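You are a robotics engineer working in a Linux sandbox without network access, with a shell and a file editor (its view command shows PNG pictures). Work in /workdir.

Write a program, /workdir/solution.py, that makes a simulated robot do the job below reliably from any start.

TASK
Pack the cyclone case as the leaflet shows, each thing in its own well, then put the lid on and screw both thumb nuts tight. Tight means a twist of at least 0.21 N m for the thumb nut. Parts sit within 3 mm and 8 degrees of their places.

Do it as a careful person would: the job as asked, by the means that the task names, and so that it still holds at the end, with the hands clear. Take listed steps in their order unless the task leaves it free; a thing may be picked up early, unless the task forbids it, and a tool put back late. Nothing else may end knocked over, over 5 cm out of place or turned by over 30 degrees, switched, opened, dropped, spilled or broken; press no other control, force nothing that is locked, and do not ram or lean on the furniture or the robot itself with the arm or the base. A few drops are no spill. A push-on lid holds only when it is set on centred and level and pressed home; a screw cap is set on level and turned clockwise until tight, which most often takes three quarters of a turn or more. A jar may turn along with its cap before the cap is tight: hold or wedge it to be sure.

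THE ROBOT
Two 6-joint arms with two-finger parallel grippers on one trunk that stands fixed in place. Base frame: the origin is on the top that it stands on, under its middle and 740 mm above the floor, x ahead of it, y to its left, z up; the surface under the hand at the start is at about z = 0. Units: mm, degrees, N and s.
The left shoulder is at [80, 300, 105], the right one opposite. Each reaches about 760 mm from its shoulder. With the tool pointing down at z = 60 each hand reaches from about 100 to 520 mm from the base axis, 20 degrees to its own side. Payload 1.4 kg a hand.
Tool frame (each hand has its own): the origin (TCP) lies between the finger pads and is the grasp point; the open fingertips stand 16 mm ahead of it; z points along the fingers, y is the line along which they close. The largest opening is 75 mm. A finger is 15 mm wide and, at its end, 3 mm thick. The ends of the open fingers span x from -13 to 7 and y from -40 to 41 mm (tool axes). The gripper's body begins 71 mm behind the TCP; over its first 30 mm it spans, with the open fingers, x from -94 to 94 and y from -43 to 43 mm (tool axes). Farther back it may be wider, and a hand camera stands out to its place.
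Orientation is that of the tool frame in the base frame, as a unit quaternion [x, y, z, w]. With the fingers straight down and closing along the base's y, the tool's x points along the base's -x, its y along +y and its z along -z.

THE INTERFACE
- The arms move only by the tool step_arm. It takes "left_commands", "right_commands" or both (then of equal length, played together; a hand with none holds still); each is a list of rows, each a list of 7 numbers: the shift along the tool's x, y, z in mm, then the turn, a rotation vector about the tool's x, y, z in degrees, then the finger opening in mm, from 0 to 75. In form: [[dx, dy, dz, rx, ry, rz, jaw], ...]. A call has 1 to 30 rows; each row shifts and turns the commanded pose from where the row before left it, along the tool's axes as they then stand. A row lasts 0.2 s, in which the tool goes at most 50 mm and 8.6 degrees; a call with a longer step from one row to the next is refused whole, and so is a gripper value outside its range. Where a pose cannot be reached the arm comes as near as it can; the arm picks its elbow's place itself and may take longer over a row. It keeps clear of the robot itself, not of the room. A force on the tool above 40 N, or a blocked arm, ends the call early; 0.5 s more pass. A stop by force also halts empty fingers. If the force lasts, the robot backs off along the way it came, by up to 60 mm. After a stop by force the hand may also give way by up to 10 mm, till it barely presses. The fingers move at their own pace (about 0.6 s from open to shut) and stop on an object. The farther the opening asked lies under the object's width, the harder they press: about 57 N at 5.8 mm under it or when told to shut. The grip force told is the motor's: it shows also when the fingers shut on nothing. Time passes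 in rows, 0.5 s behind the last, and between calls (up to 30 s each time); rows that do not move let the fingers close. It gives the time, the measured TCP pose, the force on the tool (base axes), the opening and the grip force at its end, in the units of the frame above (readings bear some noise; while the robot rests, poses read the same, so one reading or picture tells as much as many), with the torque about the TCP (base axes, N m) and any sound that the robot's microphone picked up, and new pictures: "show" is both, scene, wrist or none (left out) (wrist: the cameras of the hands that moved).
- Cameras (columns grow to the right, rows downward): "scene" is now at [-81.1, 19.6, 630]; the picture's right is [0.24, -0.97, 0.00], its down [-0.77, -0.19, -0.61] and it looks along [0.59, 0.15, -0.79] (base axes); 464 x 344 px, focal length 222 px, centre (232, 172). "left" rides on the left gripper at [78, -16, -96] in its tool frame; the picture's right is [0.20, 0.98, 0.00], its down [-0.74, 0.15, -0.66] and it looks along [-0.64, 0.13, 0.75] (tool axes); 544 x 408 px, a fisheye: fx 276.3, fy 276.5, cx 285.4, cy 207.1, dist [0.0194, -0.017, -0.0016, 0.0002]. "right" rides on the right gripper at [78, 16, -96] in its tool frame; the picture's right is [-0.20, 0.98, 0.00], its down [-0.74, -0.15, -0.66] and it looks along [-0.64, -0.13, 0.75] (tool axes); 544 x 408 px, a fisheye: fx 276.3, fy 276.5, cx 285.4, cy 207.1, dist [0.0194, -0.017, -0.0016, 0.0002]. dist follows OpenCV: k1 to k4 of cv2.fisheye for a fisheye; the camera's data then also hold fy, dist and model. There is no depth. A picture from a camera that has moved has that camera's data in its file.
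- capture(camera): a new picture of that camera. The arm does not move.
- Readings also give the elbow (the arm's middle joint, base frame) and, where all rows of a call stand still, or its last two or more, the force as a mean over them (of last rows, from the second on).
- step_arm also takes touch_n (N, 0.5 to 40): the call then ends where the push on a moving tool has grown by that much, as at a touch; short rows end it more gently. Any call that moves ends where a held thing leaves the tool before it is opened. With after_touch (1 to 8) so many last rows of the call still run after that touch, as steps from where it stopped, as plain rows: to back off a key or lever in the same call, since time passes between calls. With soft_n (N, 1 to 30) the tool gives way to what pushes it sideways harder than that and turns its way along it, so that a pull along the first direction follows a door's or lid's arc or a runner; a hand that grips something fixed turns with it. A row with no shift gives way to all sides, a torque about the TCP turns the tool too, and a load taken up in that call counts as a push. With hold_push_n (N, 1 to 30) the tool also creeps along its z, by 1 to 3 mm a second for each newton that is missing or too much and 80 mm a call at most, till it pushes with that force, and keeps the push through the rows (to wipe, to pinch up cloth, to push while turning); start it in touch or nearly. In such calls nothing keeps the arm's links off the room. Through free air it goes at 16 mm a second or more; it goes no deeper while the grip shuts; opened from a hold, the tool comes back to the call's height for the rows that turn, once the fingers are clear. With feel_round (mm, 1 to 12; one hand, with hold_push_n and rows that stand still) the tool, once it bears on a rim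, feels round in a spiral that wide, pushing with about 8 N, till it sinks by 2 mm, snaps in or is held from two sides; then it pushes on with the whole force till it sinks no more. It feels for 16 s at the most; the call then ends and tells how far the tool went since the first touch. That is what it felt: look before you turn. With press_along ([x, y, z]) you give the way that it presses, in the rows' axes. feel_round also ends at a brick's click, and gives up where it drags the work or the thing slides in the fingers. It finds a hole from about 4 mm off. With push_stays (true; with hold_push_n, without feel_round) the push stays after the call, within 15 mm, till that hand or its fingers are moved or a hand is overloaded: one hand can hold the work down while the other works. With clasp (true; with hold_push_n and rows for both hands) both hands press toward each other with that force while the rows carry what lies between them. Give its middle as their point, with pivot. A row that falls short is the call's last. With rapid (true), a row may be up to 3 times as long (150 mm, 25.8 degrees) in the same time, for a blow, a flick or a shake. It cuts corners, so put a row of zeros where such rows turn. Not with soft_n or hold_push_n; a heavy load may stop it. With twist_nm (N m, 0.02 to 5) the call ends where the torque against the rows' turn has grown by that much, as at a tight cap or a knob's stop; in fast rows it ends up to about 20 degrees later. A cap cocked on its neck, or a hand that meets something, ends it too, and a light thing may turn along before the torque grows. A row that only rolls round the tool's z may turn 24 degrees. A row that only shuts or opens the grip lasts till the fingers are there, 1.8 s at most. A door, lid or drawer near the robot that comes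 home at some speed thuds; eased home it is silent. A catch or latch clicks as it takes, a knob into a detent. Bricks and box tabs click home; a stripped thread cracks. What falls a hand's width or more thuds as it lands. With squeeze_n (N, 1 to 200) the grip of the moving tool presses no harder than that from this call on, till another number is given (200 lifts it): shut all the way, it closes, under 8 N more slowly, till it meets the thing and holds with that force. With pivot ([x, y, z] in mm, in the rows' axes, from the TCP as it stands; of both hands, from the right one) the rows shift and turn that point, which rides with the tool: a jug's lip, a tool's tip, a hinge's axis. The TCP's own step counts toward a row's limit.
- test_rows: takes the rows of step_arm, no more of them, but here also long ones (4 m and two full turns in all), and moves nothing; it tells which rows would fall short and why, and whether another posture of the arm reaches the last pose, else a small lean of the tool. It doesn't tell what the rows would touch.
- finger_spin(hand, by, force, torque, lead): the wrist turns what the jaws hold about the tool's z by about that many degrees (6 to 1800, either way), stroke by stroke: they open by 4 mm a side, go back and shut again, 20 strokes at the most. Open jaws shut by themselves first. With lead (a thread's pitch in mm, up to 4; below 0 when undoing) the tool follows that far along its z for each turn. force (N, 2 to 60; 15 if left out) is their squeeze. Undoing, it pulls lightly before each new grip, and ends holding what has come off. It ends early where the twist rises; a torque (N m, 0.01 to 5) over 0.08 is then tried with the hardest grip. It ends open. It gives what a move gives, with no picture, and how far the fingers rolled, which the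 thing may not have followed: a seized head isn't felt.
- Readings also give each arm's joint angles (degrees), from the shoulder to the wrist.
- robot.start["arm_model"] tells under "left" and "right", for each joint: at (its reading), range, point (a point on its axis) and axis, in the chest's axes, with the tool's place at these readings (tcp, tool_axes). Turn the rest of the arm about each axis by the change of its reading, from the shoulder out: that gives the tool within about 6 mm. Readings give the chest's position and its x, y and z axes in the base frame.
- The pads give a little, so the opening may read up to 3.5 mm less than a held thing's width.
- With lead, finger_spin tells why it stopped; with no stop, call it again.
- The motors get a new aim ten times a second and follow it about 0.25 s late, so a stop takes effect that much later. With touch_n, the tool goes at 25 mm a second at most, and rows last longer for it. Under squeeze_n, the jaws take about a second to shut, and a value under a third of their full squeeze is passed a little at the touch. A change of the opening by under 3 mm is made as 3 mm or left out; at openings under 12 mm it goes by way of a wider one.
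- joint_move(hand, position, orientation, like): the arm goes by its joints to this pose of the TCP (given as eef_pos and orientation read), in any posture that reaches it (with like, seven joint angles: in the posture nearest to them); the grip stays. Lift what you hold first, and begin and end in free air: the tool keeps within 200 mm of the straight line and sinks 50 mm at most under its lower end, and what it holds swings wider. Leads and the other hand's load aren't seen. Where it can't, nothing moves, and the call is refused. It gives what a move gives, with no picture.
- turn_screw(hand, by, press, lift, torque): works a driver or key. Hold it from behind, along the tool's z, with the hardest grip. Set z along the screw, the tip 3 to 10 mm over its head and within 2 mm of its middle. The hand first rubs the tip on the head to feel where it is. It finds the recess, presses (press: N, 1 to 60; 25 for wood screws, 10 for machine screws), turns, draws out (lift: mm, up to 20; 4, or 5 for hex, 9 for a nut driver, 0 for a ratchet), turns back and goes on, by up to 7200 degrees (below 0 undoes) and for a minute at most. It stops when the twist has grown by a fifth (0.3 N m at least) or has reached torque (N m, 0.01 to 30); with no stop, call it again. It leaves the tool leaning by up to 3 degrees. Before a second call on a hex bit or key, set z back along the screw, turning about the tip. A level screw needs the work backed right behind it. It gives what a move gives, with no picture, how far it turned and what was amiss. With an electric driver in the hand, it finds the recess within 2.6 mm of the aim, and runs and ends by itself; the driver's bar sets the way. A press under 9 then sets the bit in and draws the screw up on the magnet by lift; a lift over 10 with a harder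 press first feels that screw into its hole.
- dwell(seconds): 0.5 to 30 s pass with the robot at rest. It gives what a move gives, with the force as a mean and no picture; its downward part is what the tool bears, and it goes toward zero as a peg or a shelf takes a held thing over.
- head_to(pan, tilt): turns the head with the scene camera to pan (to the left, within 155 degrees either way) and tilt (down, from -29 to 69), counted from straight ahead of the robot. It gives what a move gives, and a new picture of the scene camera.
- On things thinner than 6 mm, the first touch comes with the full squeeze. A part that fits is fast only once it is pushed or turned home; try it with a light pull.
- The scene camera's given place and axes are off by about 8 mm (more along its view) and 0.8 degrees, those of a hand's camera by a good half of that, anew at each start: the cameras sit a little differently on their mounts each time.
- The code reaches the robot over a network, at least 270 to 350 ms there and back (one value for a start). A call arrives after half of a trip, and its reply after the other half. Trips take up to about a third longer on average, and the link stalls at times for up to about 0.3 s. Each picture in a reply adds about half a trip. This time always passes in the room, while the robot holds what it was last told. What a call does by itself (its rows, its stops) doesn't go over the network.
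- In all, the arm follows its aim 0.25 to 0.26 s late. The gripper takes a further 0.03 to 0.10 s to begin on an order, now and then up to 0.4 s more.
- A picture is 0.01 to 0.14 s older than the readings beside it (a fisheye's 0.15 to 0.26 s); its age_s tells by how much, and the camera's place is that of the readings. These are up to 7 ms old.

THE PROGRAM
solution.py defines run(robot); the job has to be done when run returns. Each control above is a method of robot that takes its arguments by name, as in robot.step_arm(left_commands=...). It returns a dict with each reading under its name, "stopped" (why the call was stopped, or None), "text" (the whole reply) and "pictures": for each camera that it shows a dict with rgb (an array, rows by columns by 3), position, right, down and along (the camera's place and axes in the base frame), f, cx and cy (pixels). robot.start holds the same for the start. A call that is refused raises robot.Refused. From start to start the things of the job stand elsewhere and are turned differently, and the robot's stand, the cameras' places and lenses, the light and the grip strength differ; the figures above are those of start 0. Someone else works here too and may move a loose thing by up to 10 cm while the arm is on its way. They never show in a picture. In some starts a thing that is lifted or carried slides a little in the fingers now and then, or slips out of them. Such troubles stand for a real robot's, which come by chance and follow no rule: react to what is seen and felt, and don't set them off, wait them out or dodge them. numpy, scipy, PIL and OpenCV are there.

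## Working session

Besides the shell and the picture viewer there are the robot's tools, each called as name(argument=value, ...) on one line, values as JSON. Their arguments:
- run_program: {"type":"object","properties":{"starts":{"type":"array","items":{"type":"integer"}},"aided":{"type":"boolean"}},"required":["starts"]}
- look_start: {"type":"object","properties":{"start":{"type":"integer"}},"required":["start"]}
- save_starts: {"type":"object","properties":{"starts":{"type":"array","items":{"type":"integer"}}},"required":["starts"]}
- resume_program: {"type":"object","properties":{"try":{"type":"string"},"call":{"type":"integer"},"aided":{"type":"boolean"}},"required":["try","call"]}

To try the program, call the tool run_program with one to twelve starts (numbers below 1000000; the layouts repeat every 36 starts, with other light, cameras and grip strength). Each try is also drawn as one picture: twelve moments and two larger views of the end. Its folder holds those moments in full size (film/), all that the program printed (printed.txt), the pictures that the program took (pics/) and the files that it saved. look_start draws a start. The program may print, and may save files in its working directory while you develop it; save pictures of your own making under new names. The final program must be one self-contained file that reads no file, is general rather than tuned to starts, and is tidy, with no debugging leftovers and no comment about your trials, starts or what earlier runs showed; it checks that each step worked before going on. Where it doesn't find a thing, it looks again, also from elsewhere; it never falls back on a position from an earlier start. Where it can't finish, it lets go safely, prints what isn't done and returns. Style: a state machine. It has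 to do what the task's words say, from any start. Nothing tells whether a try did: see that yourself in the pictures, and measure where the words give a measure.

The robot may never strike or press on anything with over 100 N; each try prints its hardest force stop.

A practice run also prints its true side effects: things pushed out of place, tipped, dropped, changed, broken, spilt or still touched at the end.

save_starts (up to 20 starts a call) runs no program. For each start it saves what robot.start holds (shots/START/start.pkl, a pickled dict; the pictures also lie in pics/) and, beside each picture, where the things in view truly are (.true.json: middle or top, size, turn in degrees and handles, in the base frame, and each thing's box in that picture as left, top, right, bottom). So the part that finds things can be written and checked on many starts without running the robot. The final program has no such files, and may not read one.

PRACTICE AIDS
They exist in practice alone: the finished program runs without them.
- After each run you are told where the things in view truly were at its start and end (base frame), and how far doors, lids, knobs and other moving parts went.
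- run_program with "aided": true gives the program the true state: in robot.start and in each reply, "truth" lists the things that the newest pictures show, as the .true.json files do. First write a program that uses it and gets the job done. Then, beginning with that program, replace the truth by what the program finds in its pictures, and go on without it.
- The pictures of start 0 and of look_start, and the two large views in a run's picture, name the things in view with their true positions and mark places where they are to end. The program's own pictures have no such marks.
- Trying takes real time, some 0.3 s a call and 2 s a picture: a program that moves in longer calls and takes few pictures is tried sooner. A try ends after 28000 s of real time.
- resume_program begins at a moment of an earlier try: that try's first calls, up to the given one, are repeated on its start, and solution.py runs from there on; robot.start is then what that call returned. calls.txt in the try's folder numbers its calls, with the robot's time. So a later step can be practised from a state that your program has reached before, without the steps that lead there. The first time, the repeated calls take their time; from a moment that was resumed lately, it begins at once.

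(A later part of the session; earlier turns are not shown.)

```bash
cd /workdir && cat src/e_job.py
```

```text
# ---------------------------------------------------------------- the job

THINGS = [kind for kind in KINDS if kind not in ("case", "leaflet")]
TABLE_SPOTS = np.stack(np.meshgrid(np.arange(-480, 461, 40), np.arange(-220, 221, 40), 25), -1).reshape(-1, 3)
MAX_STATES, MAX_SETBACKS, MAX_ROUNDS, MAX_LOOKS = 500, 7, 3, 60
MAX_TURN = 4500
# Torques as the motors read them, with about 0.1 N m of their own friction.
SNUG, TIGHT, VERY_TIGHT = 0.3, 0.38, 0.48


class Setback(Exception):
    """A move didn't come off."""


class Job:
    """The state machine: each state is a method that returns the next one, or None at the end."""

    def __init__(self, robot):
        self.robot, self.world = robot, World(robot.start)
        self.arms = {hand: Arm(robot, self.world, hand) for hand in HANDS}
        self.arm, self.plan, self.station = self.arms["left"], None, None
        self.packed, self.turned, self.inspected = {}, Counter(), False
        self.setbacks, self.eyes = Counter(), []
        self.unseen, self.round, self.watcher = np.ones(len(TABLE_SPOTS), bool), 0, None
        self.state = self.find_case

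    def run(self):
        for _ in range(MAX_STATES):
            self.step()
            if not self.state:
                return
        self.finish()

    def step(self):
        try:
            self.state = self.state()
        except (Setback, self.robot.Refused) as setback:
            print(f"{self.state.__name__}: {setback}")
            self.setbacks[self.plan and self.plan.body] += 1
            self.state = self.recover

    # ---- what is known

    def held(self):
        return next((b for b in self.world.bodies if b.status == "held"), None)

    def missing(self):
        """The kinds of which too few have been seen twice."""
        return [kind for kind in ["case", *THINGS]
                if sum(b.sightings > 1 for b in self.world.present(kind)) < KINDS[kind].count]

    def seated(self, body, seat):
        """Whether a body sits in a seat."""
        if body.kind != seat.kind or body.status != "loose":
            return False
        pose, period = inv(seat_pose(self.world, seat)) @ body.pose(), KINDS[body.kind].period
        off = apply(pose, body.shape.middle[None])[0] - body.shape.middle
        return (norm(off[:2]) < 4 and -12 < off[2] < 5 and between(pose[:3, 2], Z) < 10
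                and (not period or abs(wrap(heading(pose[:3, 0]), period)) < 10))

    def take_stock(self):
        """Notes what sits in which seat, and forgets surplus things that were hardly seen."""
        world = self.world
        for seat in SEATS:
            body = next((b for b in world.present() if self.seated(b, seat)), None)
            if body and seat not in self.packed and seat.kind != "nut":
                world.pack(body, shift(seat.x, seat.y, seat.z))
                self.packed[seat] = body
        for kind in THINGS:
            ranked = sorted(world.present(kind), key=lambda b: (b.status == "loose", -b.sightings))
            for body in ranked[KINDS[kind].count:] if kind not in self.missing() else ():
                if body.sightings < 3 or body.sightings < ranked[KINDS[kind].count - 1].sightings / 2:
                    body.status = "lost"

    def open_seats(self):
        """The empty seats of the first step that isn't done."""
        return next(filter(None, ([seat for seat in step if seat not in self.packed] for step in STEPS)), [])

    # ---- moves

    def use(self, hand):
        """Parks the other arm."""
        other, self.watcher = self.arms[HANDS[hand == "left"]], None
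        if norm(other.angles() - PARK[other.hand]) > 20:
            self.travel(other, PARK[other.hand])
        self.arm = self.arms[hand]
        return self.arm

    def travel(self, arm, q):
        """Takes an arm through the air to joint angles."""
        path = Room(self.world, arm.hand, parked=False).route(arm.angles(), q, arm.reading("width"))
        if path is None:
            raise Setback("no clear way")
        if not arm.follow(path):
            raise Setback(arm.reply["stopped"] or "out of reach")

    def move(self, *goals, **options):
        """Moves the hand along straight lines through poses; a move that falls short is tried once more."""
        if not self.arm.straight(*goals, **options) and (self.arm.reply["stopped"] or not self.arm.straight(goals[-1], **options)):
            raise Setback(self.arm.reply["stopped"] or "out of reach")

    def reach(self, goal, tolerance, tries=2, **options):
        """Brings a frame on the tool to a pose; tells whether it is within a tolerance."""
        for _ in range(tries):
            self.move(goal, **options)
            if norm(self.arm.miss(goal, options.get("tip", EYE))[3:] * (1, 1, 0.5)) < tolerance:
                return True
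        return False

    def withdraw(self):
        """Lifts the hand from its station to the standoff."""
        start = self.arm.pose()
        self.move(shift(z=self.station.rise) @ start, shift(*self.station.lift) @ start, step=25)

    def look(self, kinds=()):
        """Takes a picture with the working hand, and looks in it for what is missing."""
        missing = self.missing()
        lost = [b.kind for b in self.world.bodies if b.status == "lost" and b in self.setbacks]
        view = self.arm.look(list(dict.fromkeys([*kinds, *missing])), [k for k in missing if k in lost or self.round > 1])
        self.mark_seen(view)
        if self.watcher:
            self.watcher.look()
        return view

    def mark_seen(self, view):
        spots = apply(self.world.case.pose(), TABLE_SPOTS)
        eye, local = place(view.camera), apply(inv(view.camera), spots)
        pixels, depth = view.lens.pixels(local), front(self.world.render(self.arm.hand)[2])[0]
        self.unseen &= ~(view.lens.inside(pixels, 45) & (norm(local) < np.minimum(370, depth[view.lens.index(pixels)[1]] + 25))
                         & (between(eye - spots, Z) < 55))

    def go_look(self, target, hands=HANDS, distances=(260, 330, 400), shun=()):
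        """Brings a hand's camera over a point; tells whether one could get there."""
        for hand in sorted(hands, key=lambda h: norm(BASE[h] - target) - 80 * (h == self.arm.hand)):
            room = Room(self.world, hand)
            for distance in distances:
                for q in viewpoints(room, target, distance, self.arms[hand].angles(), shun)[:40:13]:
                    arm = self.use(hand)
                    path = Room(self.world, hand, parked=False).route(arm.angles(), q, 75)
                    if path is not None:
                        arm.jaw = 75
                        if not arm.follow(path):
                            raise Setback(arm.reply["stopped"] or "out of reach")
                        return True
        return False

    # ---- states: finding things

    def find_case(self):
        world, pictures = self.world, self.robot.start["pictures"]
        for hand in HANDS:
            world.observe(hand, pictures[hand])
        picture = pictures["scene"]
        for pan, tilt in ((0, 55), (25, 50), (-25, 50), (10, 40), (55, 45), (-55, 45), (10, 60)):
            view = world.observe("scene", picture, ["case"])
            if world.present("case"):
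                world.find_leaflet("scene", view)
                return self.calibrate
            picture = self.robot.head_to(pan=pan, tilt=tilt)["pictures"]["scene"]
        return None

    def calibrate(self):
        """Each hand's camera looks at the case, which tells the errors of its arm."""
        for hand, side in zip(HANDS, (-1, 1)):
            eyes = []
            for x, y, distance in ((0, 0, 330), (70 * side, -70, 260)):
                if self.go_look(apply(self.world.case.pose(), np.array([[x, y, 20.0]]))[0], [hand], distance + np.arange(0, 200, 50), eyes):
                    view = self.look() if eyes else self.arm.look()
                    eyes.append(place(view.camera))
        return self.survey

    def survey(self):
        """Looks at doubtful things and unseen parts of the table till nothing is missing."""
        world = self.world
        self.take_stock()
        missing = self.missing()
        if not missing:
            world.floor, self.eyes, self.round = 0.0, [], 0
            return self.choose
        if self.round >= MAX_ROUNDS or len(self.eyes) >= MAX_LOOKS:
            return self.finish
        spots = apply(world.case.pose(), TABLE_SPOTS)
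        doubtful = [b for b in world.present(*missing) if b.sightings < 2]
        if doubtful:
            target = min((b.middle() for b in doubtful), key=lambda p: norm(p - place(self.arm.pose())))
        elif self.unseen.any():
            hints = [b.middle() for b in world.bodies if b.status == "lost" and b.kind in missing and b.sightings > 1]
            near = np.min([norm(spots - hint) for hint in hints], 0) / 60 if hints else norm(spots - place(self.arm.pose())) / 500
            crowd = (norm(spots[:, None] - spots[self.unseen]) < 130).sum(1)
            target = spots[np.argmax(self.unseen * crowd * np.exp(-near))]
        else:
            self.unseen[:], self.round = True, self.round + 1
            return self.survey
        self.unseen &= norm(spots - target) > 50
        if self.go_look(target, shun=[eye for eye in self.eyes if norm((eye - target)[:2]) < 250]):
            self.eyes.append(place(self.look().camera))
        for body in doubtful:
            if body.sightings < 2 and norm(body.middle() - target) < 30:
                body.status = "lost"
        return self.survey

    def choose(self):
        """Plans the next move of the leaflet's first step that isn't done."""
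        self.take_stock()
        if self.missing():
            self.unseen[:] = True
            return self.survey
        seats = self.open_seats()
        if not self.inspected and (not seats or seats[0] not in WELLS):
            return self.inspect
        if not seats:
            return self.finish
        bodies = [b for b in self.world.present(*(seat.kind for seat in seats))
                  if b.status == "loose" and self.setbacks[b] < MAX_SETBACKS]
        started = [(b, seat) for b in bodies for seat in seats if self.seated(b, seat)]
        self.plan = plan_screwing(self.world, *started[0]) if started else plan_step(self.world, bodies, seats, self.setbacks)
        if self.plan:
            return self.approach
        for body in bodies:
            self.setbacks[body] += 2
            if self.go_look(body.middle(), shun=[place(self.world.camera[self.arm.hand].pose())]):
                self.look(THINGS)
        return self.choose if bodies else self.finish

    def inspect(self):
        """Looks into the case from two sides, and takes back what doesn't show in its well."""
        world, evidence = self.world, np.zeros((len(self.packed), 2))
        for x in pm(60):
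            if self.go_look(apply(world.case.pose(), np.array([[x, 0, 50.0]]))[0]):
                view = self.look()
                depth = front(world.render(self.arm.hand)[2])[0]
                empty = depth, np.full(len(depth), PAINT["foam"])
                evidence += [view.match(body.shape, body.pose(), empty, 3) for body in self.packed.values()]
        gone = [seat for seat, (gain, area) in zip(self.packed, evidence) if gain < -0.3 * area - 100 and world.present("case")]
        for seat in gone:
            world.unpack(self.packed.pop(seat))
        self.inspected = not gone
        return self.choose

    # ---- states: picking

    def approach(self):
        """Goes to the standoff over a thing, and then lower, as long as the pictures show it where it was."""
        body, station = self.plan.body, self.plan.pick
        world, self.station = self.world, station
        planned, arm = body.pose(), self.use(station.hand)
        arm.jaw = station.opening
        self.travel(arm, leaning(world, arm.hand, shift(*station.lift) @ station.pose @ station.hold)[0])
        for height in (min(station.rise, 30), 0):
            self.look()
            pose = body.pose() @ inv(planned) @ station.pose
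            moved = untwist(inv(station.pose) @ pose)
            others = Room(world, arm.hand, [body])
            tool = pose @ station.hold
            if (body.status != "loose" or self.missing() or norm(moved[3:]) > 8 or norm(moved[:3]) > 8
                    or min(others.fingers(tool, station.opening), others.rest(inverse(arm.hand, tool)[None])[0]) < 0.3):
                if not height:
                    self.reach(shift(*station.lift) @ station.pose @ station.hold, 10, 1)
                return self.choose
            if not (body.fit and body.fit.good) and self.setbacks[body] < 2:
                raise Setback(f"the {body.kind} doesn't show clearly")
            if not self.reach(shift(z=height) @ tool, 4 if height else 2) and norm(arm.miss(shift(z=height) @ tool)[3:]) > 6:
                raise Setback(f"the hand didn't get to the {body.kind}")
        if norm(untwist(inv(pose) @ body.pose())[:3]) > 10 and not body.round:
            body.lay(pose, ASKEW / 2)
        return self.screw if self.plan.stroke else self.grip

    def shut(self, squeeze=None):
        """Shuts the fingers on the thing, and checks by their opening that they have it."""
        arm, kind = self.arm, self.plan.body.kind
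        arm.set_jaw(0, squeeze_n=squeeze or KINDS[kind].squeeze)
        self.gripped = arm.reading("width")
        if min(abs(self.gripped + 1.5 - hold[2]) for hold in KINDS[kind].holds) > 5:
            arm.set_jaw(self.station.opening)
            raise Setback(f"the fingers shut to {self.gripped} mm on the {kind}")

    def grip(self):
        arm, body = self.arm, self.plan.body
        self.shut()
        self.world.grasp(arm.hand, body)
        arm.weigh(4.0 if body.kind == "lid" else 1.5)
        return self.lift

    def check_grip(self):
        if self.arm.reading("width") < self.gripped - 5:
            raise Setback(f"the {self.plan.body.kind} has slipped out")

    def lift(self):
        self.withdraw()
        self.check_grip()
        self.look()
        return self.carry

    # ---- states: putting

    def carry(self):
        """Takes the held thing to the standoff over its seat or, where its grip doesn't suit that, over the table."""
        arm, plan, world = self.arm, self.plan, self.world
        body, hold = plan.body, inv(plan.body.pose()) @ arm.pose()
        holds = Holds(hold[None], np.array([self.gripped + 1.5]), np.zeros(1))
        goals = [(plan.seat, seat_pose(world, plan.seat))] if plan.seat and world.present("case") else []
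        goals += [(None, plan.goal)] * (plan.goal is not None)
        goals += [(None, shift(*spot) @ turn(2, yaw)) for spot in free_spots(world, body)
                  for yaw in range(0, KINDS[body.kind].period or 1, 30)]
        for seat, goal in goals:
            self.station = stations(world, arm.hand, body, goal, holds, seat)[0]
            if self.station:
                self.plan = plan._replace(seat=seat, goal=None if seat else goal)
                self.spin = inv(goal) @ self.station.pose
                self.travel(arm, leaning(world, arm.hand, shift(*self.station.lift) @ self.station.pose @ hold)[0])
                self.check_grip()
                self.look()
                if (norm(untwist(inv(hold) @ inv(body.pose()) @ arm.pose())[:3]) > 6
                        or seat and not (world.present("case") and norm(place(seat_pose(world, seat) - goal)) < 12)):
                    return self.carry
                return self.set_down if not seat else self.watch if seat.kind == "lid" else self.fit
        raise Setback(f"no place for the {body.kind}")

    def watch(self):
        """The lid hides the case from its own hand's camera, so the other hand comes to look from the side."""
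        other, middle = self.arms[HANDS[self.arm.hand == "left"]], place(self.world.case.pose())
        target = middle + 90 * unit((BASE[other.hand] - middle) * (1, 1, 0))
        room = Room(self.world, other.hand, parked=False)
        for distance in (280, 340, 400):
            for q in viewpoints(room, target, distance, other.angles(), slant=60)[:40:13]:
                if room.route(other.angles(), q, 75) is not None:
                    other.jaw = 75
                    self.travel(other, q)
                    self.watcher = other
                    self.look()
                    return self.fit
        return self.fit

    def aim(self, height):
        """The pose of the held thing over its goal, with its foot at a height."""
        seat = self.plan.seat
        return (seat_pose(self.world, seat._replace(z=0)) if seat else self.plan.goal) @ shift(z=height) @ self.spin

    def load(self):
        """The options that make a move steer the held thing."""
        return {"tip": inv(self.arm.pose()) @ self.plan.body.pose(), "spin": 0.1 if self.plan.body.round else 1.0}

    def lower(self, height, tolerance, tries=1, **options):
        self.reach(self.aim(height), tolerance, tries, **self.load(), **options)
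        self.check_grip()

    def stir(self, height):
        """Rubs the held thing round its seat, turning it a little to and fro."""
        goal = self.aim(height)
        ring = [goal @ shift(2.5 * np.cos(a), 2.5 * np.sin(a)) @ turn(2, 1.2 * np.sin(1.5 * a)) for a in np.arange(12) * np.pi / 3]
        self.move(*ring, goal, step=2.5, free=False, **self.load())
        self.check_grip()

    def foot(self):
        """Where the held thing's foot is, from the middle of its seat on the table's level."""
        return place(inv(seat_pose(self.world, self.plan.seat._replace(z=0))) @ self.plan.body.pose())

    def fit(self):
        """Lines the thing up over its seat, and lowers it gently till it sinks in."""
        body, seat, arm = self.plan.body, self.plan.seat, self.arm
        for attempt in range(6):
            self.lower(seat.mouth + 7, 1)
            self.look()
            if norm(self.foot()[:2]) > 1.2:
                self.lower(seat.mouth + 5, 1.2, 2)
            self.lower(seat.mouth - 12, 1, free=False, step=10)
            if self.foot()[2] > seat.mouth - 4 and attempt % 3 == 2:
                arm.rows(STILL, hold_push_n=4, feel_round=5, press_along=(-arm.pose()[2, :3]).tolist())
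                self.check_grip()
            if self.foot()[2] < seat.mouth - 4:
                return self.release if seat.kind == "nut" else self.sink
            self.world.touch(body, self.world.case, seat.mouth)
        raise Setback(f"the {body.kind} doesn't go into its seat")

    def sink(self):
        """Takes the thing down to its seat; the lid has to get past the foam's edge."""
        seat = self.plan.seat
        lid = seat.kind == "lid"
        self.lower(seat.z + 1 - 3 * lid, 1, free=False, step=10)
        for depth in (0, 4, 8, None):
            if lid:
                self.look()
            if self.foot()[2] < seat.z + (2.2 if lid else 5):
                return self.release
            if depth is not None:
                self.stir(seat.z - depth)
        if lid:
            raise Setback("the lid doesn't go down")
        return self.release

    def set_down(self):
        self.lower(12, 2)
        self.lower(-1, 1, free=False, step=6)
        return self.release

    def release(self):
        """Lets go, lifts the hand and looks at how the thing has come to rest."""
        arm, body, seat = self.arm, self.plan.body, self.plan.seat
        arm.set_jaw(self.station.opening)
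        if seat:
            pose = seat_pose(self.world, seat) @ self.spin
            body.lay(pose, ASKEW)
            body.put(self.world.case, pose @ shift(z=12), pose, SEATED)
        else:
            body.lay(shift(*place(body.pose())[:2]) @ turn(2, heading(body.pose()[:3, 0])))
        self.world.state.blur(self.world.case.slot, NUDGE)
        arm.weigh(0)
        self.withdraw()
        self.look()
        if seat and not self.seated(body, seat):
            raise Setback(f"the {body.kind} doesn't sit in its seat")
        return self.choose

    # ---- states: screwing

    def wound(self):
        """The clockwise angle of the hand about the stud, from its station."""
        middle = np.mean(self.plan.stroke)
        pose = inv(self.station.pose) @ self.arm.pose() @ inv(self.station.hold)
        return middle + wrap(-heading(pose[:3, 0]) - middle)

    def arc(self, angle, depth=0.0):
        """Poses that turn the hand about the stud to an angle, some mm below its station."""
        start, station = self.wound(), self.station
        offset = (place(seat_pose(self.world, self.plan.seat)) - place(station.pose)) * (1, 1, 0) - depth * Z
        return shift(*offset) @ station.pose @ turn(2, -np.linspace(start, angle, 2 + int(abs(angle - start) / 12))[1:]) @ station.hold

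    def screw(self):
        """Turns the nut on by one stroke, till it is snug."""
        arm, body, (first, last) = self.arm, self.plan.body, self.plan.stroke
        self.turned[body] += last - first
        if self.turned[body] > MAX_TURN:
            self.turned[body] = MAX_TURN / 2
            raise Setback("the nut doesn't get tight")
        self.move(*self.arc(first))
        self.shut()
        arm.straight(*self.arc(last, 3), free=False, twist_nm=SNUG)
        stopped, torque = arm.reply["stopped"], arm.reading("moment")[2]
        arm.set_jaw(self.station.opening)
        if stopped and "torque grew" not in stopped:
            raise Setback(stopped)
        return self.tighten if stopped or torque > 0.8 * SNUG else self.screw

    def tighten(self):
        """Turns on in small steps with the hardest grip, till the resting hand reads more than the twist asked."""
        arm, body, seat, world = self.arm, self.plan.body, self.plan.seat, self.world
        self.move(*self.arc(self.plan.stroke[0]))
        self.shut(200)
        torques = []
        while len(torques) < 15 and min(torques[-2:], default=0) < VERY_TIGHT:
            stud = inv(arm.pose()) @ seat_pose(world, seat)
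            arm.rows(np.vstack([untwist(stud @ turn(2, -1.5) @ inv(stud)), STILL, STILL]))
            torques.append(arm.reading("moment")[2])
        arm.set_jaw(self.station.opening)
        if np.mean(torques[-3:]) < TIGHT:
            return self.screw
        self.move(*self.arc(0))
        home = shift(seat.x, seat.y, TRAY + LID)
        body.put(world.case, world.case.pose() @ home, world.case.pose() @ home, SEATED)
        self.withdraw()
        self.look()
        if not self.seated(body, seat._replace(z=TRAY + LID - 1)):
            raise Setback("the nut isn't down on the lid")
        world.pack(body, home)
        self.packed[seat] = body
        return self.choose

    # ---- states: troubles and the end

    def recover(self):
        """After a setback: lifts the hand, and puts down what it holds or looks for what it has lost."""
        arm, body = self.arm, self.held()
        if sum(self.setbacks.values()) > 5 * MAX_SETBACKS or body and self.setbacks[body] > MAX_SETBACKS + 2:
            return self.finish
        arm.rows(STILL)
        if body and arm.reading("width") < self.gripped - 5:
            body.lay(body.pose())
            body.status, body = "lost", None
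            arm.weigh(0)
        low = apply(body.pose(), body.shape.box)[:, 2].min() if body else place(arm.pose())[2] - 25
        if low < 85:
            arm.straight(shift(z=95 - low) @ arm.pose())
        if not body:
            arm.set_jaw(75)
            self.look()
            return self.choose
        self.look()
        if self.setbacks[body] > 1:
            self.plan = self.plan._replace(seat=None, goal=None)
        return self.carry

    def finish(self):
        """Lets go of anything held on what lies under it, takes the hands clear, and tells what isn't done."""
        arm, body = self.arm, self.held()
        if body:
            start, low = arm.pose(), apply(body.pose(), body.shape.box)[:, 2].min()
            arm.straight(shift(z=-low) @ start, free=False, touch_n=6)
            arm.set_jaw(min(self.gripped + 14, 75))
            body.lay(body.pose(), ASKEW)
            arm.straight(start)
        for arm in self.arms.values():
            try:
                self.travel(arm, PARK[arm.hand])
            except Setback as setback:
                print(f"The {arm.hand} arm stays where it is: {setback}")
        undone = [seat.kind for seat in SEATS if seat not in self.packed]
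        print("Not done: " + ", ".join(undone) if undone else "The case is packed and closed.")


def run(robot):
    Job(robot).run()
```

```bash
cd /workdir && cat src/a_geom.py src/d_move.py
```

```text
"""Pack the cyclone case as its leaflet shows, put the lid on and tighten both thumb nuts.

Every thing is modelled by a few painted convex solids.  Each picture is compared with
these models, and one Kalman filter keeps the places of the things together with the
errors of the arms and cameras.  A state machine then picks, carries and fits one thing
after the other, and checks each step by sight and by feel.
Units: mm, degrees, N and s.
"""
from collections import Counter, namedtuple
from copy import copy

import cv2
import numpy as np
from scipy.optimize import lsq_linear
from scipy.spatial import ConvexHull
from scipy.spatial.transform import Rotation

# ---------------------------------------------------------------- frames

X, Y, Z = np.eye(3)
EYE = np.eye(4)
HANDS = ("left", "right")


def turn(axis, angle):
    """Frame(s) turned about a coordinate axis (0, 1 or 2)."""
    a = np.radians(angle)
    i, j = (axis + 1) % 3, (axis + 2) % 3
    T = np.zeros(np.shape(a) + (4, 4))
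    T[..., axis, axis] = T[..., 3, 3] = 1
    T[..., i, i] = T[..., j, j] = np.cos(a)
    T[..., j, i] = np.sin(a)
    T[..., i, j] = -np.sin(a)
    return T


def shift(x=0.0, y=0.0, z=0.0):
    """Frame(s) shifted by x, y, z."""
    T = np.zeros(np.broadcast(x, y, z).shape + (4, 4)) + np.eye(4)
    T[..., 0, 3], T[..., 1, 3], T[..., 2, 3] = x, y, z
    return T


def inv(T):
    out = np.zeros_like(T)
    out[..., :3, :3] = np.swapaxes(T[..., :3, :3], -1, -2)
    out[..., :3, 3] = -np.einsum("...ji,...j->...i", T[..., :3, :3], T[..., :3, 3])
    out[..., 3, 3] = 1
    return out


def apply(T, points):
    """Points (n x 3) carried by the frame(s) T."""
    return points @ np.swapaxes(T[..., :3, :3], -1, -2) + T[..., None, :3, 3]


def twist(v):
    """Frame(s) from a rotation vector and a shift."""
    v = np.asarray(v, float)
    T = shift(v[..., 3], v[..., 4], v[..., 5])
    T[..., :3, :3] = Rotation.from_rotvec(v[..., :3], degrees=True).as_matrix()
    return T


def untwist(T):
    return np.concatenate([Rotation.from_matrix(T[..., :3, :3]).as_rotvec(degrees=True), T[..., :3, 3]], -1)


def norm(v):
    return np.linalg.norm(v, axis=-1)


def unit(v):
    return v / (norm(v)[..., None] + 1e-12)


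def wrap(angle, period=360.0):
    return (angle + period / 2) % period - period / 2


def heading(v):
    return np.degrees(np.arctan2(v[..., 1], v[..., 0]))


def between(a, b):
    return np.degrees(np.arccos(np.clip(np.sum(unit(a) * unit(b), -1), -1, 1)))


def place(T):
    return T[..., :3, 3]


# ---------------------------------------------------------------- arm kinematics
# Joints: yaw, shoulder, elbow, wrist pitch, wrist yaw, roll; all zero with the forearm level.

BASE = {"left": np.array([60.0, 300.0, 105.0]), "right": np.array([60.0, -300.0, 105.0])}
SHOULDER, UPPER, FORE, WRIST = 20.0, 264.0, (245.0, 60.0), 74.0
TOOL = turn(1, 90) @ shift(44.0, 0, 166.35)
LOW = np.array([-108.0, -60.0, -70.0, -88.0, -88.0, -118.0])
HIGH = np.array([108.0, 118.0, 85.0, 88.0, 88.0, 118.0])
PARK = {"left": np.array([70.0, -20, 5, 80, 0, 0]), "right": np.array([-70.0, -20, 5, 80, 0, 0])}


def joints_of(reply, hand):
    q, s = reply[hand + "_joint angles"], 1 if hand == "right" else -1
    return np.array([s * q[0], q[1], q[3] - 90, q[4], s * (90 - q[5]), s * q[6]])


def tool_of(reply, hand):
    T = shift(*reply[hand + "_eef_pos"])
    T[:3, :3] = Rotation.from_quat(reply[hand + "_orientation"]).as_matrix()
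    return T


def links(hand, q):
    """Frames of upper arm, forearm, wrist and tool."""
    upper = shift(*BASE[hand]) @ turn(2, q[..., 0]) @ shift(SHOULDER) @ turn(1, q[..., 1])
    fore = upper @ shift(z=UPPER) @ turn(1, q[..., 2])
    wrist = fore @ shift(FORE[0], 0, FORE[1]) @ turn(1, q[..., 3])
    return upper, fore, wrist, wrist @ shift(WRIST) @ turn(2, q[..., 4]) @ turn(0, q[..., 5]) @ TOOL


def forward(hand, q):
    return links(hand, q)[3]


def inverse(hand, T):
    """Joint angles for the tool pose(s) T, elbow up; NaN where the arm is too short."""
    flange = shift(*-BASE[hand]) @ T @ inv(TOOL)
    yaw = heading(place(flange))
    flange = turn(2, -yaw) @ flange
    side = np.degrees(np.arcsin(np.clip(flange[..., 1, 0], -1, 1)))
    pitch = np.degrees(np.arctan2(-flange[..., 2, 0], flange[..., 0, 0]))
    rest = turn(2, -side) @ turn(1, -pitch) @ flange
    roll = np.degrees(np.arctan2(rest[..., 2, 1], rest[..., 1, 1]))
    out = flange[..., 0, 3] - WRIST * np.cos(np.radians(pitch)) - SHOULDER
    up = flange[..., 2, 3] + WRIST * np.sin(np.radians(pitch))
    fore = np.hypot(*FORE)
    cos = (out ** 2 + up ** 2 - UPPER ** 2 - fore ** 2) / (2 * UPPER * fore)
    bend = np.arccos(np.where(abs(cos) <= 1, cos, np.nan))
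    shoulder = np.degrees(np.arctan2(out, up) - np.arctan2(fore * np.sin(bend), UPPER + fore * np.cos(bend)))
    elbow = np.degrees(bend - np.arctan2(*FORE))
    return np.stack([yaw, shoulder, elbow, pitch - shoulder - elbow, side, roll], -1)


def slopes(hand, q, tip=EYE):
    """The pose of a frame that rides on the tool, and its twist for a degree of each joint."""
    poses = forward(hand, q + np.vstack([np.zeros(6), np.eye(6) * 0.01])) @ tip
    return poses[0], untwist(inv(poses[0]) @ poses[1:]).T / 0.01


def slack(q):
    """Degrees left to the nearest joint limit."""
    return np.nan_to_num(np.minimum(q - LOW, HIGH - q), nan=-99.0).min(-1)


# ---------------------------------------------------------------- room to move

FAR = 30.0


def cloud(shape, count):
    """Corners and surface samples of a shape."""
    corners = np.vstack([s.points[::1 + len(s.points) // 20] for s in shape.solids if s.bulky])
    return np.vstack([corners, shape.skin(count)[0]])


CLOUDS = {kind: cloud(shape, 60 + int(shape.radius)) for kind, shape in SHAPES.items()}
CLOUDS["lid"] = np.vstack([CLOUDS["lid"], *(np.linspace(a, b, 20) for a, b in SHAPES["lid"].solids[0].ends if a[2] + b[2] < 1)])
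FINGER_CLOUDS = [cloud(Shape(*finger.solids[:2]), 200) for finger in FINGERS]
HAND_CLOUD = {hand: np.vstack([cloud(GRIPPER, 220), cloud(STALK[hand], 110)]) for hand in HANDS}
LINK_CLOUDS = [cloud(UPPER_ARM, 40), cloud(FOREARM, 90), cloud(WRIST_BLOCK, 60)]


class Room:
    """How clear one arm, and what it holds, stays of everything else."""

    def __init__(self, world, hand, without=(), extra=(), parked=True):
        self.hand, self.floor, tool, other = hand, world.floor, world.tool[hand], HANDS[hand == "left"]
        self.parts = [(LEAFLET_BULK if b.kind == "leaflet" else SHAPES[b.kind], b.pose())
                      for b in world.present() if b not in without and b.parent is not tool]
        self.parts += [(POLE, EYE), (FOOT, shift(*BASE[other][:2])), *extra]
        self.foot = [(FOOT, shift(*BASE[hand][:2]))]
        self.other_arm = world.arm_parts(other, parked)
        self.loads = [apply(inv(tool.pose()) @ b.pose(), CLOUDS[b.kind]) for b in world.present() if b.parent is tool]

    @staticmethod
    def gaps(points, parts):
        """For each row of points, the least distance to the parts, FAR at most."""
        flat = points.reshape(-1, 3)
        x, y, z = np.float32(flat.T)
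        gap = np.full(len(flat), FAR)
        for shape, pose in parts:
            corners = apply(pose, shape.box)
            low, high = corners.min(0) - FAR, corners.max(0) + FAR
            i = np.flatnonzero((z < high[2]) & (x > low[0]) & (x < high[0]) & (y > low[1]) & (y < high[1]))
            if len(i):
                gap[i] = np.minimum(gap[i], shape.distance(apply(inv(pose), flat[i])))
        return gap.reshape(points.shape[:-1]).min(-1)

    def around(self, points):
        return np.minimum(self.gaps(points, self.parts + self.foot), points[..., 2].min(-1) + 2 - self.floor)

    def fingers(self, tools, opening):
        return self.around(np.concatenate([apply(tools @ shift(y=side * opening / 2), c) for c, side in zip(FINGER_CLOUDS, (-1, 1))], -2))

    def rest(self, q):
        """Clearance of all but the fingers; links farther from the fingertips need more."""
        *frames, tools = links(self.hand, q)
        hand = apply(tools, HAND_CLOUD[self.hand])
        arm = np.concatenate([apply(f, c) for f, c in zip(frames, LINK_CLOUDS)], -2)
        return np.min([self.around(hand) - 2, self.gaps(arm, self.parts) - 8,
                       self.gaps(np.concatenate([hand, arm], -2), self.other_arm) - 5,
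                       self.gaps(apply(inv(frames[0]), hand), [(UPPER_ARM, EYE)]) + 10], 0)

    def clearance(self, q, opening):
        tools = forward(self.hand, q)
        return np.min([self.rest(q), self.fingers(tools, opening), *(self.around(apply(tools, load)) for load in self.loads)], 0)

    def route(self, start, goal, opening):
        """Joint angles along a clear way through the air, or None."""
        ends = self.clearance(np.array([start, goal]), opening)
        tucked = [np.array([[q[0], shoulder, elbow, 80, 0, q[5]] for q in (start, goal)])
                  for shoulder, elbow in ((20, -35), (0, -15), (-20, 5), (-10, -35), (-35, -5), (-45, 15), (-35, -40))]
        lifted = [np.array([start, goal]) - (0, shoulder, elbow, 0, 0, 0) for shoulder, elbow in ((6, 3), (14, 4), (24, -6), (24, 10))]
        ways = [[start, goal]] + [[start, *via[pick], goal] for via in lifted + tucked for pick in ([0], [1], [0, 1])]
        ways += [[start, up[0], *via, up[1], goal] for up in lifted[1:3] for via in tucked]
        ways.sort(key=lambda w: norm(np.diff(w, axis=0)).sum())
        ways += [[start, *(lifted[1] + RANDOM.normal(0, (12, 14, 14, 25, 20, 30), (2, 6))), goal] for _ in range(150)]
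        best, most = None, -6.0
        for way in ways:
            if len(way) > 2 and slack(np.array(way[1:-1])).min() < 1:
                continue
            path = resample(self.hand, np.array(way), 22, 8)
            spots = place(forward(self.hand, path))
            wanted = np.minimum(18, np.minimum(*(end + 0.15 * norm(spots - spots[k]) for end, k in zip(ends - 1, (0, -1)))))
            gap = self.clearance(path, opening)
            spare = np.min(gap - wanted)
            if spare >= 0:
                return path
            if spare > most and gap.min() > min(*ends, 6) - 1:
                best, most = path, spare
        return best


def resample(hand, way, step, swing):
    """Joint angles along straight joint moves, at most so many mm and degrees of the tool apart."""
    dense = np.vstack([np.linspace(a, b, 8, endpoint=False) for a, b in zip(way, way[1:])] + [way[-1]])
    tools = forward(hand, dense)
    moves = untwist(inv(tools[:-1]) @ tools[1:])
    run = np.r_[0, np.cumsum(np.maximum(norm(moves[:, 3:]) / step, norm(moves[:, :3]) / swing) + 1e-9)]
    at = np.linspace(0, run[-1], int(np.ceil(run[-1])) + 1)
    return np.stack([np.interp(at, run, joint) for joint in dense.T], -1)


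def line(start, goal, count=8):
    """Poses along a straight move."""
    share = np.linspace(0, 1, count + 1)[:, None]
    return start @ twist(share * untwist(inv(start) @ goal))


def viewpoints(room, target, distance, now, shun=(), slant=0):
    """Joint angles from which the hand's camera sees a point at about some slant from above, the best first."""
    bearing, tilt, roll = (a.ravel() for a in np.meshgrid(np.arange(0, 360, 20), np.arange(8, 70, 10), np.arange(0, 360, 20)))
    sight = shift(*target) @ turn(2, bearing) @ turn(1, 180 - tilt) @ shift(z=-distance)
    q = inverse(room.hand, sight @ turn(2, roll) @ turn(0, -14) @ inv(MOUNT[room.hand]))
    cost = abs(tilt - slant) + 0.04 * norm(q - now) + slant * (1 + (sight @ turn(2, roll))[:, 2, 1]) / 6
    for eye in shun:
        cost += np.maximum(0, 35 - between(place(sight) - target, eye - target)) * 2
    i = np.flatnonzero(slack(q) > 4)
    i = i[np.argsort(cost[i])][:150]
    return q[i[room.clearance(q[i], 75) > 18]] if len(i) else q[i]


# ---------------------------------------------------------------- moving
# A joint trails its command by an offset, by its play in the way it last went, and by the load.

PLAY = np.array([0.2, 0.65, 0.55, 0.38, 0.42, 0.38])
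STIFFNESS = np.radians(np.radians([80e3, 80e3, 80e3, 10e3, 10e3, 10e3]))
SCATTER = np.array([0.15, 0.15, 0.15, 0.8, 0.8, 0.8])
CREEP = 0.25
STILL = np.zeros((1, 6))


class Arm:
    """Drives one arm to true poses, and learns how it trails its commands."""

    def __init__(self, robot, world, hand):
        self.robot, self.world, self.hand = robot, world, hand
        self.joints, self.tool = world.joints[hand], world.tool[hand]
        self.reply, self.jaw = robot.start, 75.0
        self.lag = Filter()
        self.offset, self.play, self.load = (self.lag.new_slot() for _ in range(3))
        self.lag.x[self.play] = PLAY
        self.lag.blur(self.play, PLAY / 4)
        self.command = Frame(self.lag, None, tool_of(self.reply, hand), SCATTER / 3)

    def pose(self):
        return self.tool.pose()

    def angles(self):
        return self.joints.angles()

    def reading(self, name):
        return np.array(self.reply[f"{self.hand}_{name}"])

    def take(self, reply, lost=False):
        """Notes a reply; lost tells that the robot has changed the commanded pose by itself."""
        self.reply = reply
        self.world.read(reply)
        if lost or reply["stopped"] or "out of reach" in reply["text"]:
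            pose = tool_of(reply, self.hand)
            exact = "commanded pose is now the measured one" in reply["text"] + str(reply["stopped"])
            self.command.put(None, pose, pose, SCATTER * (1 if exact else 8))
            return False
        return True

    def rows(self, rows, **options):
        """Plays rows of turns and shifts; tells whether they ran to their end."""
        for row in rows:
            self.command.offset = self.command.offset @ twist(row)
        rows = [[*map(float, row[3:]), *map(float, row[:3]), float(self.jaw)] for row in rows]
        return self.take(self.robot.step_arm(**{self.hand + "_commands": rows}, **options), "hold_push_n" in options)

    def weigh(self, sigma):
        """Forgets the load; it may now be about so many newtons."""
        self.lag.fade(self.load, 0.0, np.r_[np.zeros(5), sigma])

    def trailing(self, q, way):
        """How the joints' lags depend on the unknowns of the lag filter."""
        pose, slope = slopes(self.hand, q)
        load = np.zeros((6, 6))
        load[:, 5] = pose[2, :3] @ slope[3:] / STIFFNESS
        return np.hstack([np.eye(6), np.diag(way), load, np.zeros((6, 6))])

    def follow(self, path, step=40.0, swing=6.5, free=True, **options):
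        """Goes through true joint angles; tells whether it got to their end.  Free is without contact."""
        before, command = self.joints.read, self.command.pose()
        aims, mark = [np.nan_to_num(inverse(self.hand, command))], before
        if norm(aims[0] - before) > 25:
            aims = [before]
        margin = np.sqrt(self.lag.cov[self.command.slot, self.command.slot][0, 0])
        for q in resample(self.hand, path, step, swing)[1:] - (self.angles() - before):
            mark = np.clip(mark, q - CREEP, q + CREEP)
            way = (q - mark) / CREEP
            aims.append(np.clip(q + self.trailing(q, way) @ self.lag.x, LOW + margin, HIGH - margin))
        aims = np.vstack([resample(self.hand, np.array(pair), 44, 7.6)[1:] for pair in zip(aims, aims[1:])])
        poses = np.concatenate([command[None], forward(self.hand, aims)])
        rows = untwist(inv(poses[:-1]) @ poses[1:])
        if not all(self.rows(part, **options) for part in np.array_split(rows, (len(rows) + 29) // 30)):
            return False
        self.lag.fade(self.offset, np.exp(-norm(self.joints.read - before) / 150), PLAY / 2)
        if free:
            self.learn(way)
        return True

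    def learn(self, way):
        lag = self.trailing(self.joints.read, way)
        pose, slope = slopes(self.hand, self.joints.read + lag @ self.lag.x)
        rows = slope @ lag - np.linalg.solve(adjoint(pose), self.command.screws())
        noise = np.hstack([np.diag(SCATTER), slope * PLAY * (0.9 - 0.6 * abs(way))])
        self.lag.measure(rows, untwist(inv(pose) @ self.command.pose()), noise)

    def steer(self, goals, tip, spin):
        """Joint angles that bring a frame on the tool as near as they can to one pose after another."""
        tip = inv(self.joints.pose()) @ self.pose() @ tip
        error, weight = self.angles() - self.joints.read, np.array([1.0, 1.0, spin, 2.0, 2.0, 1.0])
        path = [self.angles()]
        for goal in goals:
            q = path[-1]
            for _ in range(3):
                pose, slope = slopes(self.hand, q, tip)
                system = np.vstack([slope * weight[:, None], 0.3 * np.eye(6)])
                miss = np.r_[untwist(inv(pose) @ goal) * weight, np.zeros(6)]
                q = q + lsq_linear(system, miss, (LOW + 0.7 + error - q, HIGH - 0.7 + error - q), "bvls").x
            path.append(q)

    def straight(self, *goals, tip=EYE, spin=1.0, step=20.0, **options):
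        """Moves a frame on the tool along straight lines through poses."""
        starts = (self.pose() @ tip, *goals)
        poses = np.concatenate([line(a, b, 1 + int(norm(place(b) - place(a)) / 12))[1:] for a, b in zip(starts, goals)])
        return self.follow(self.steer(poses, tip, spin), step, **options)

    def miss(self, goal, tip=EYE):
        """Turn and shift, in base axes, from a frame on the tool to a goal."""
        pose = self.pose() @ tip
        return (untwist(inv(pose) @ goal).reshape(2, 3) @ pose[:3, :3].T).ravel()

    def set_jaw(self, opening, **options):
        self.jaw = opening
        self.rows(STILL, **options)

    def look(self, kinds=(), fallen=()):
        self.rows(STILL, show="wrist")
        return self.world.observe(self.hand, self.reply["pictures"][self.hand], kinds, fallen)
```

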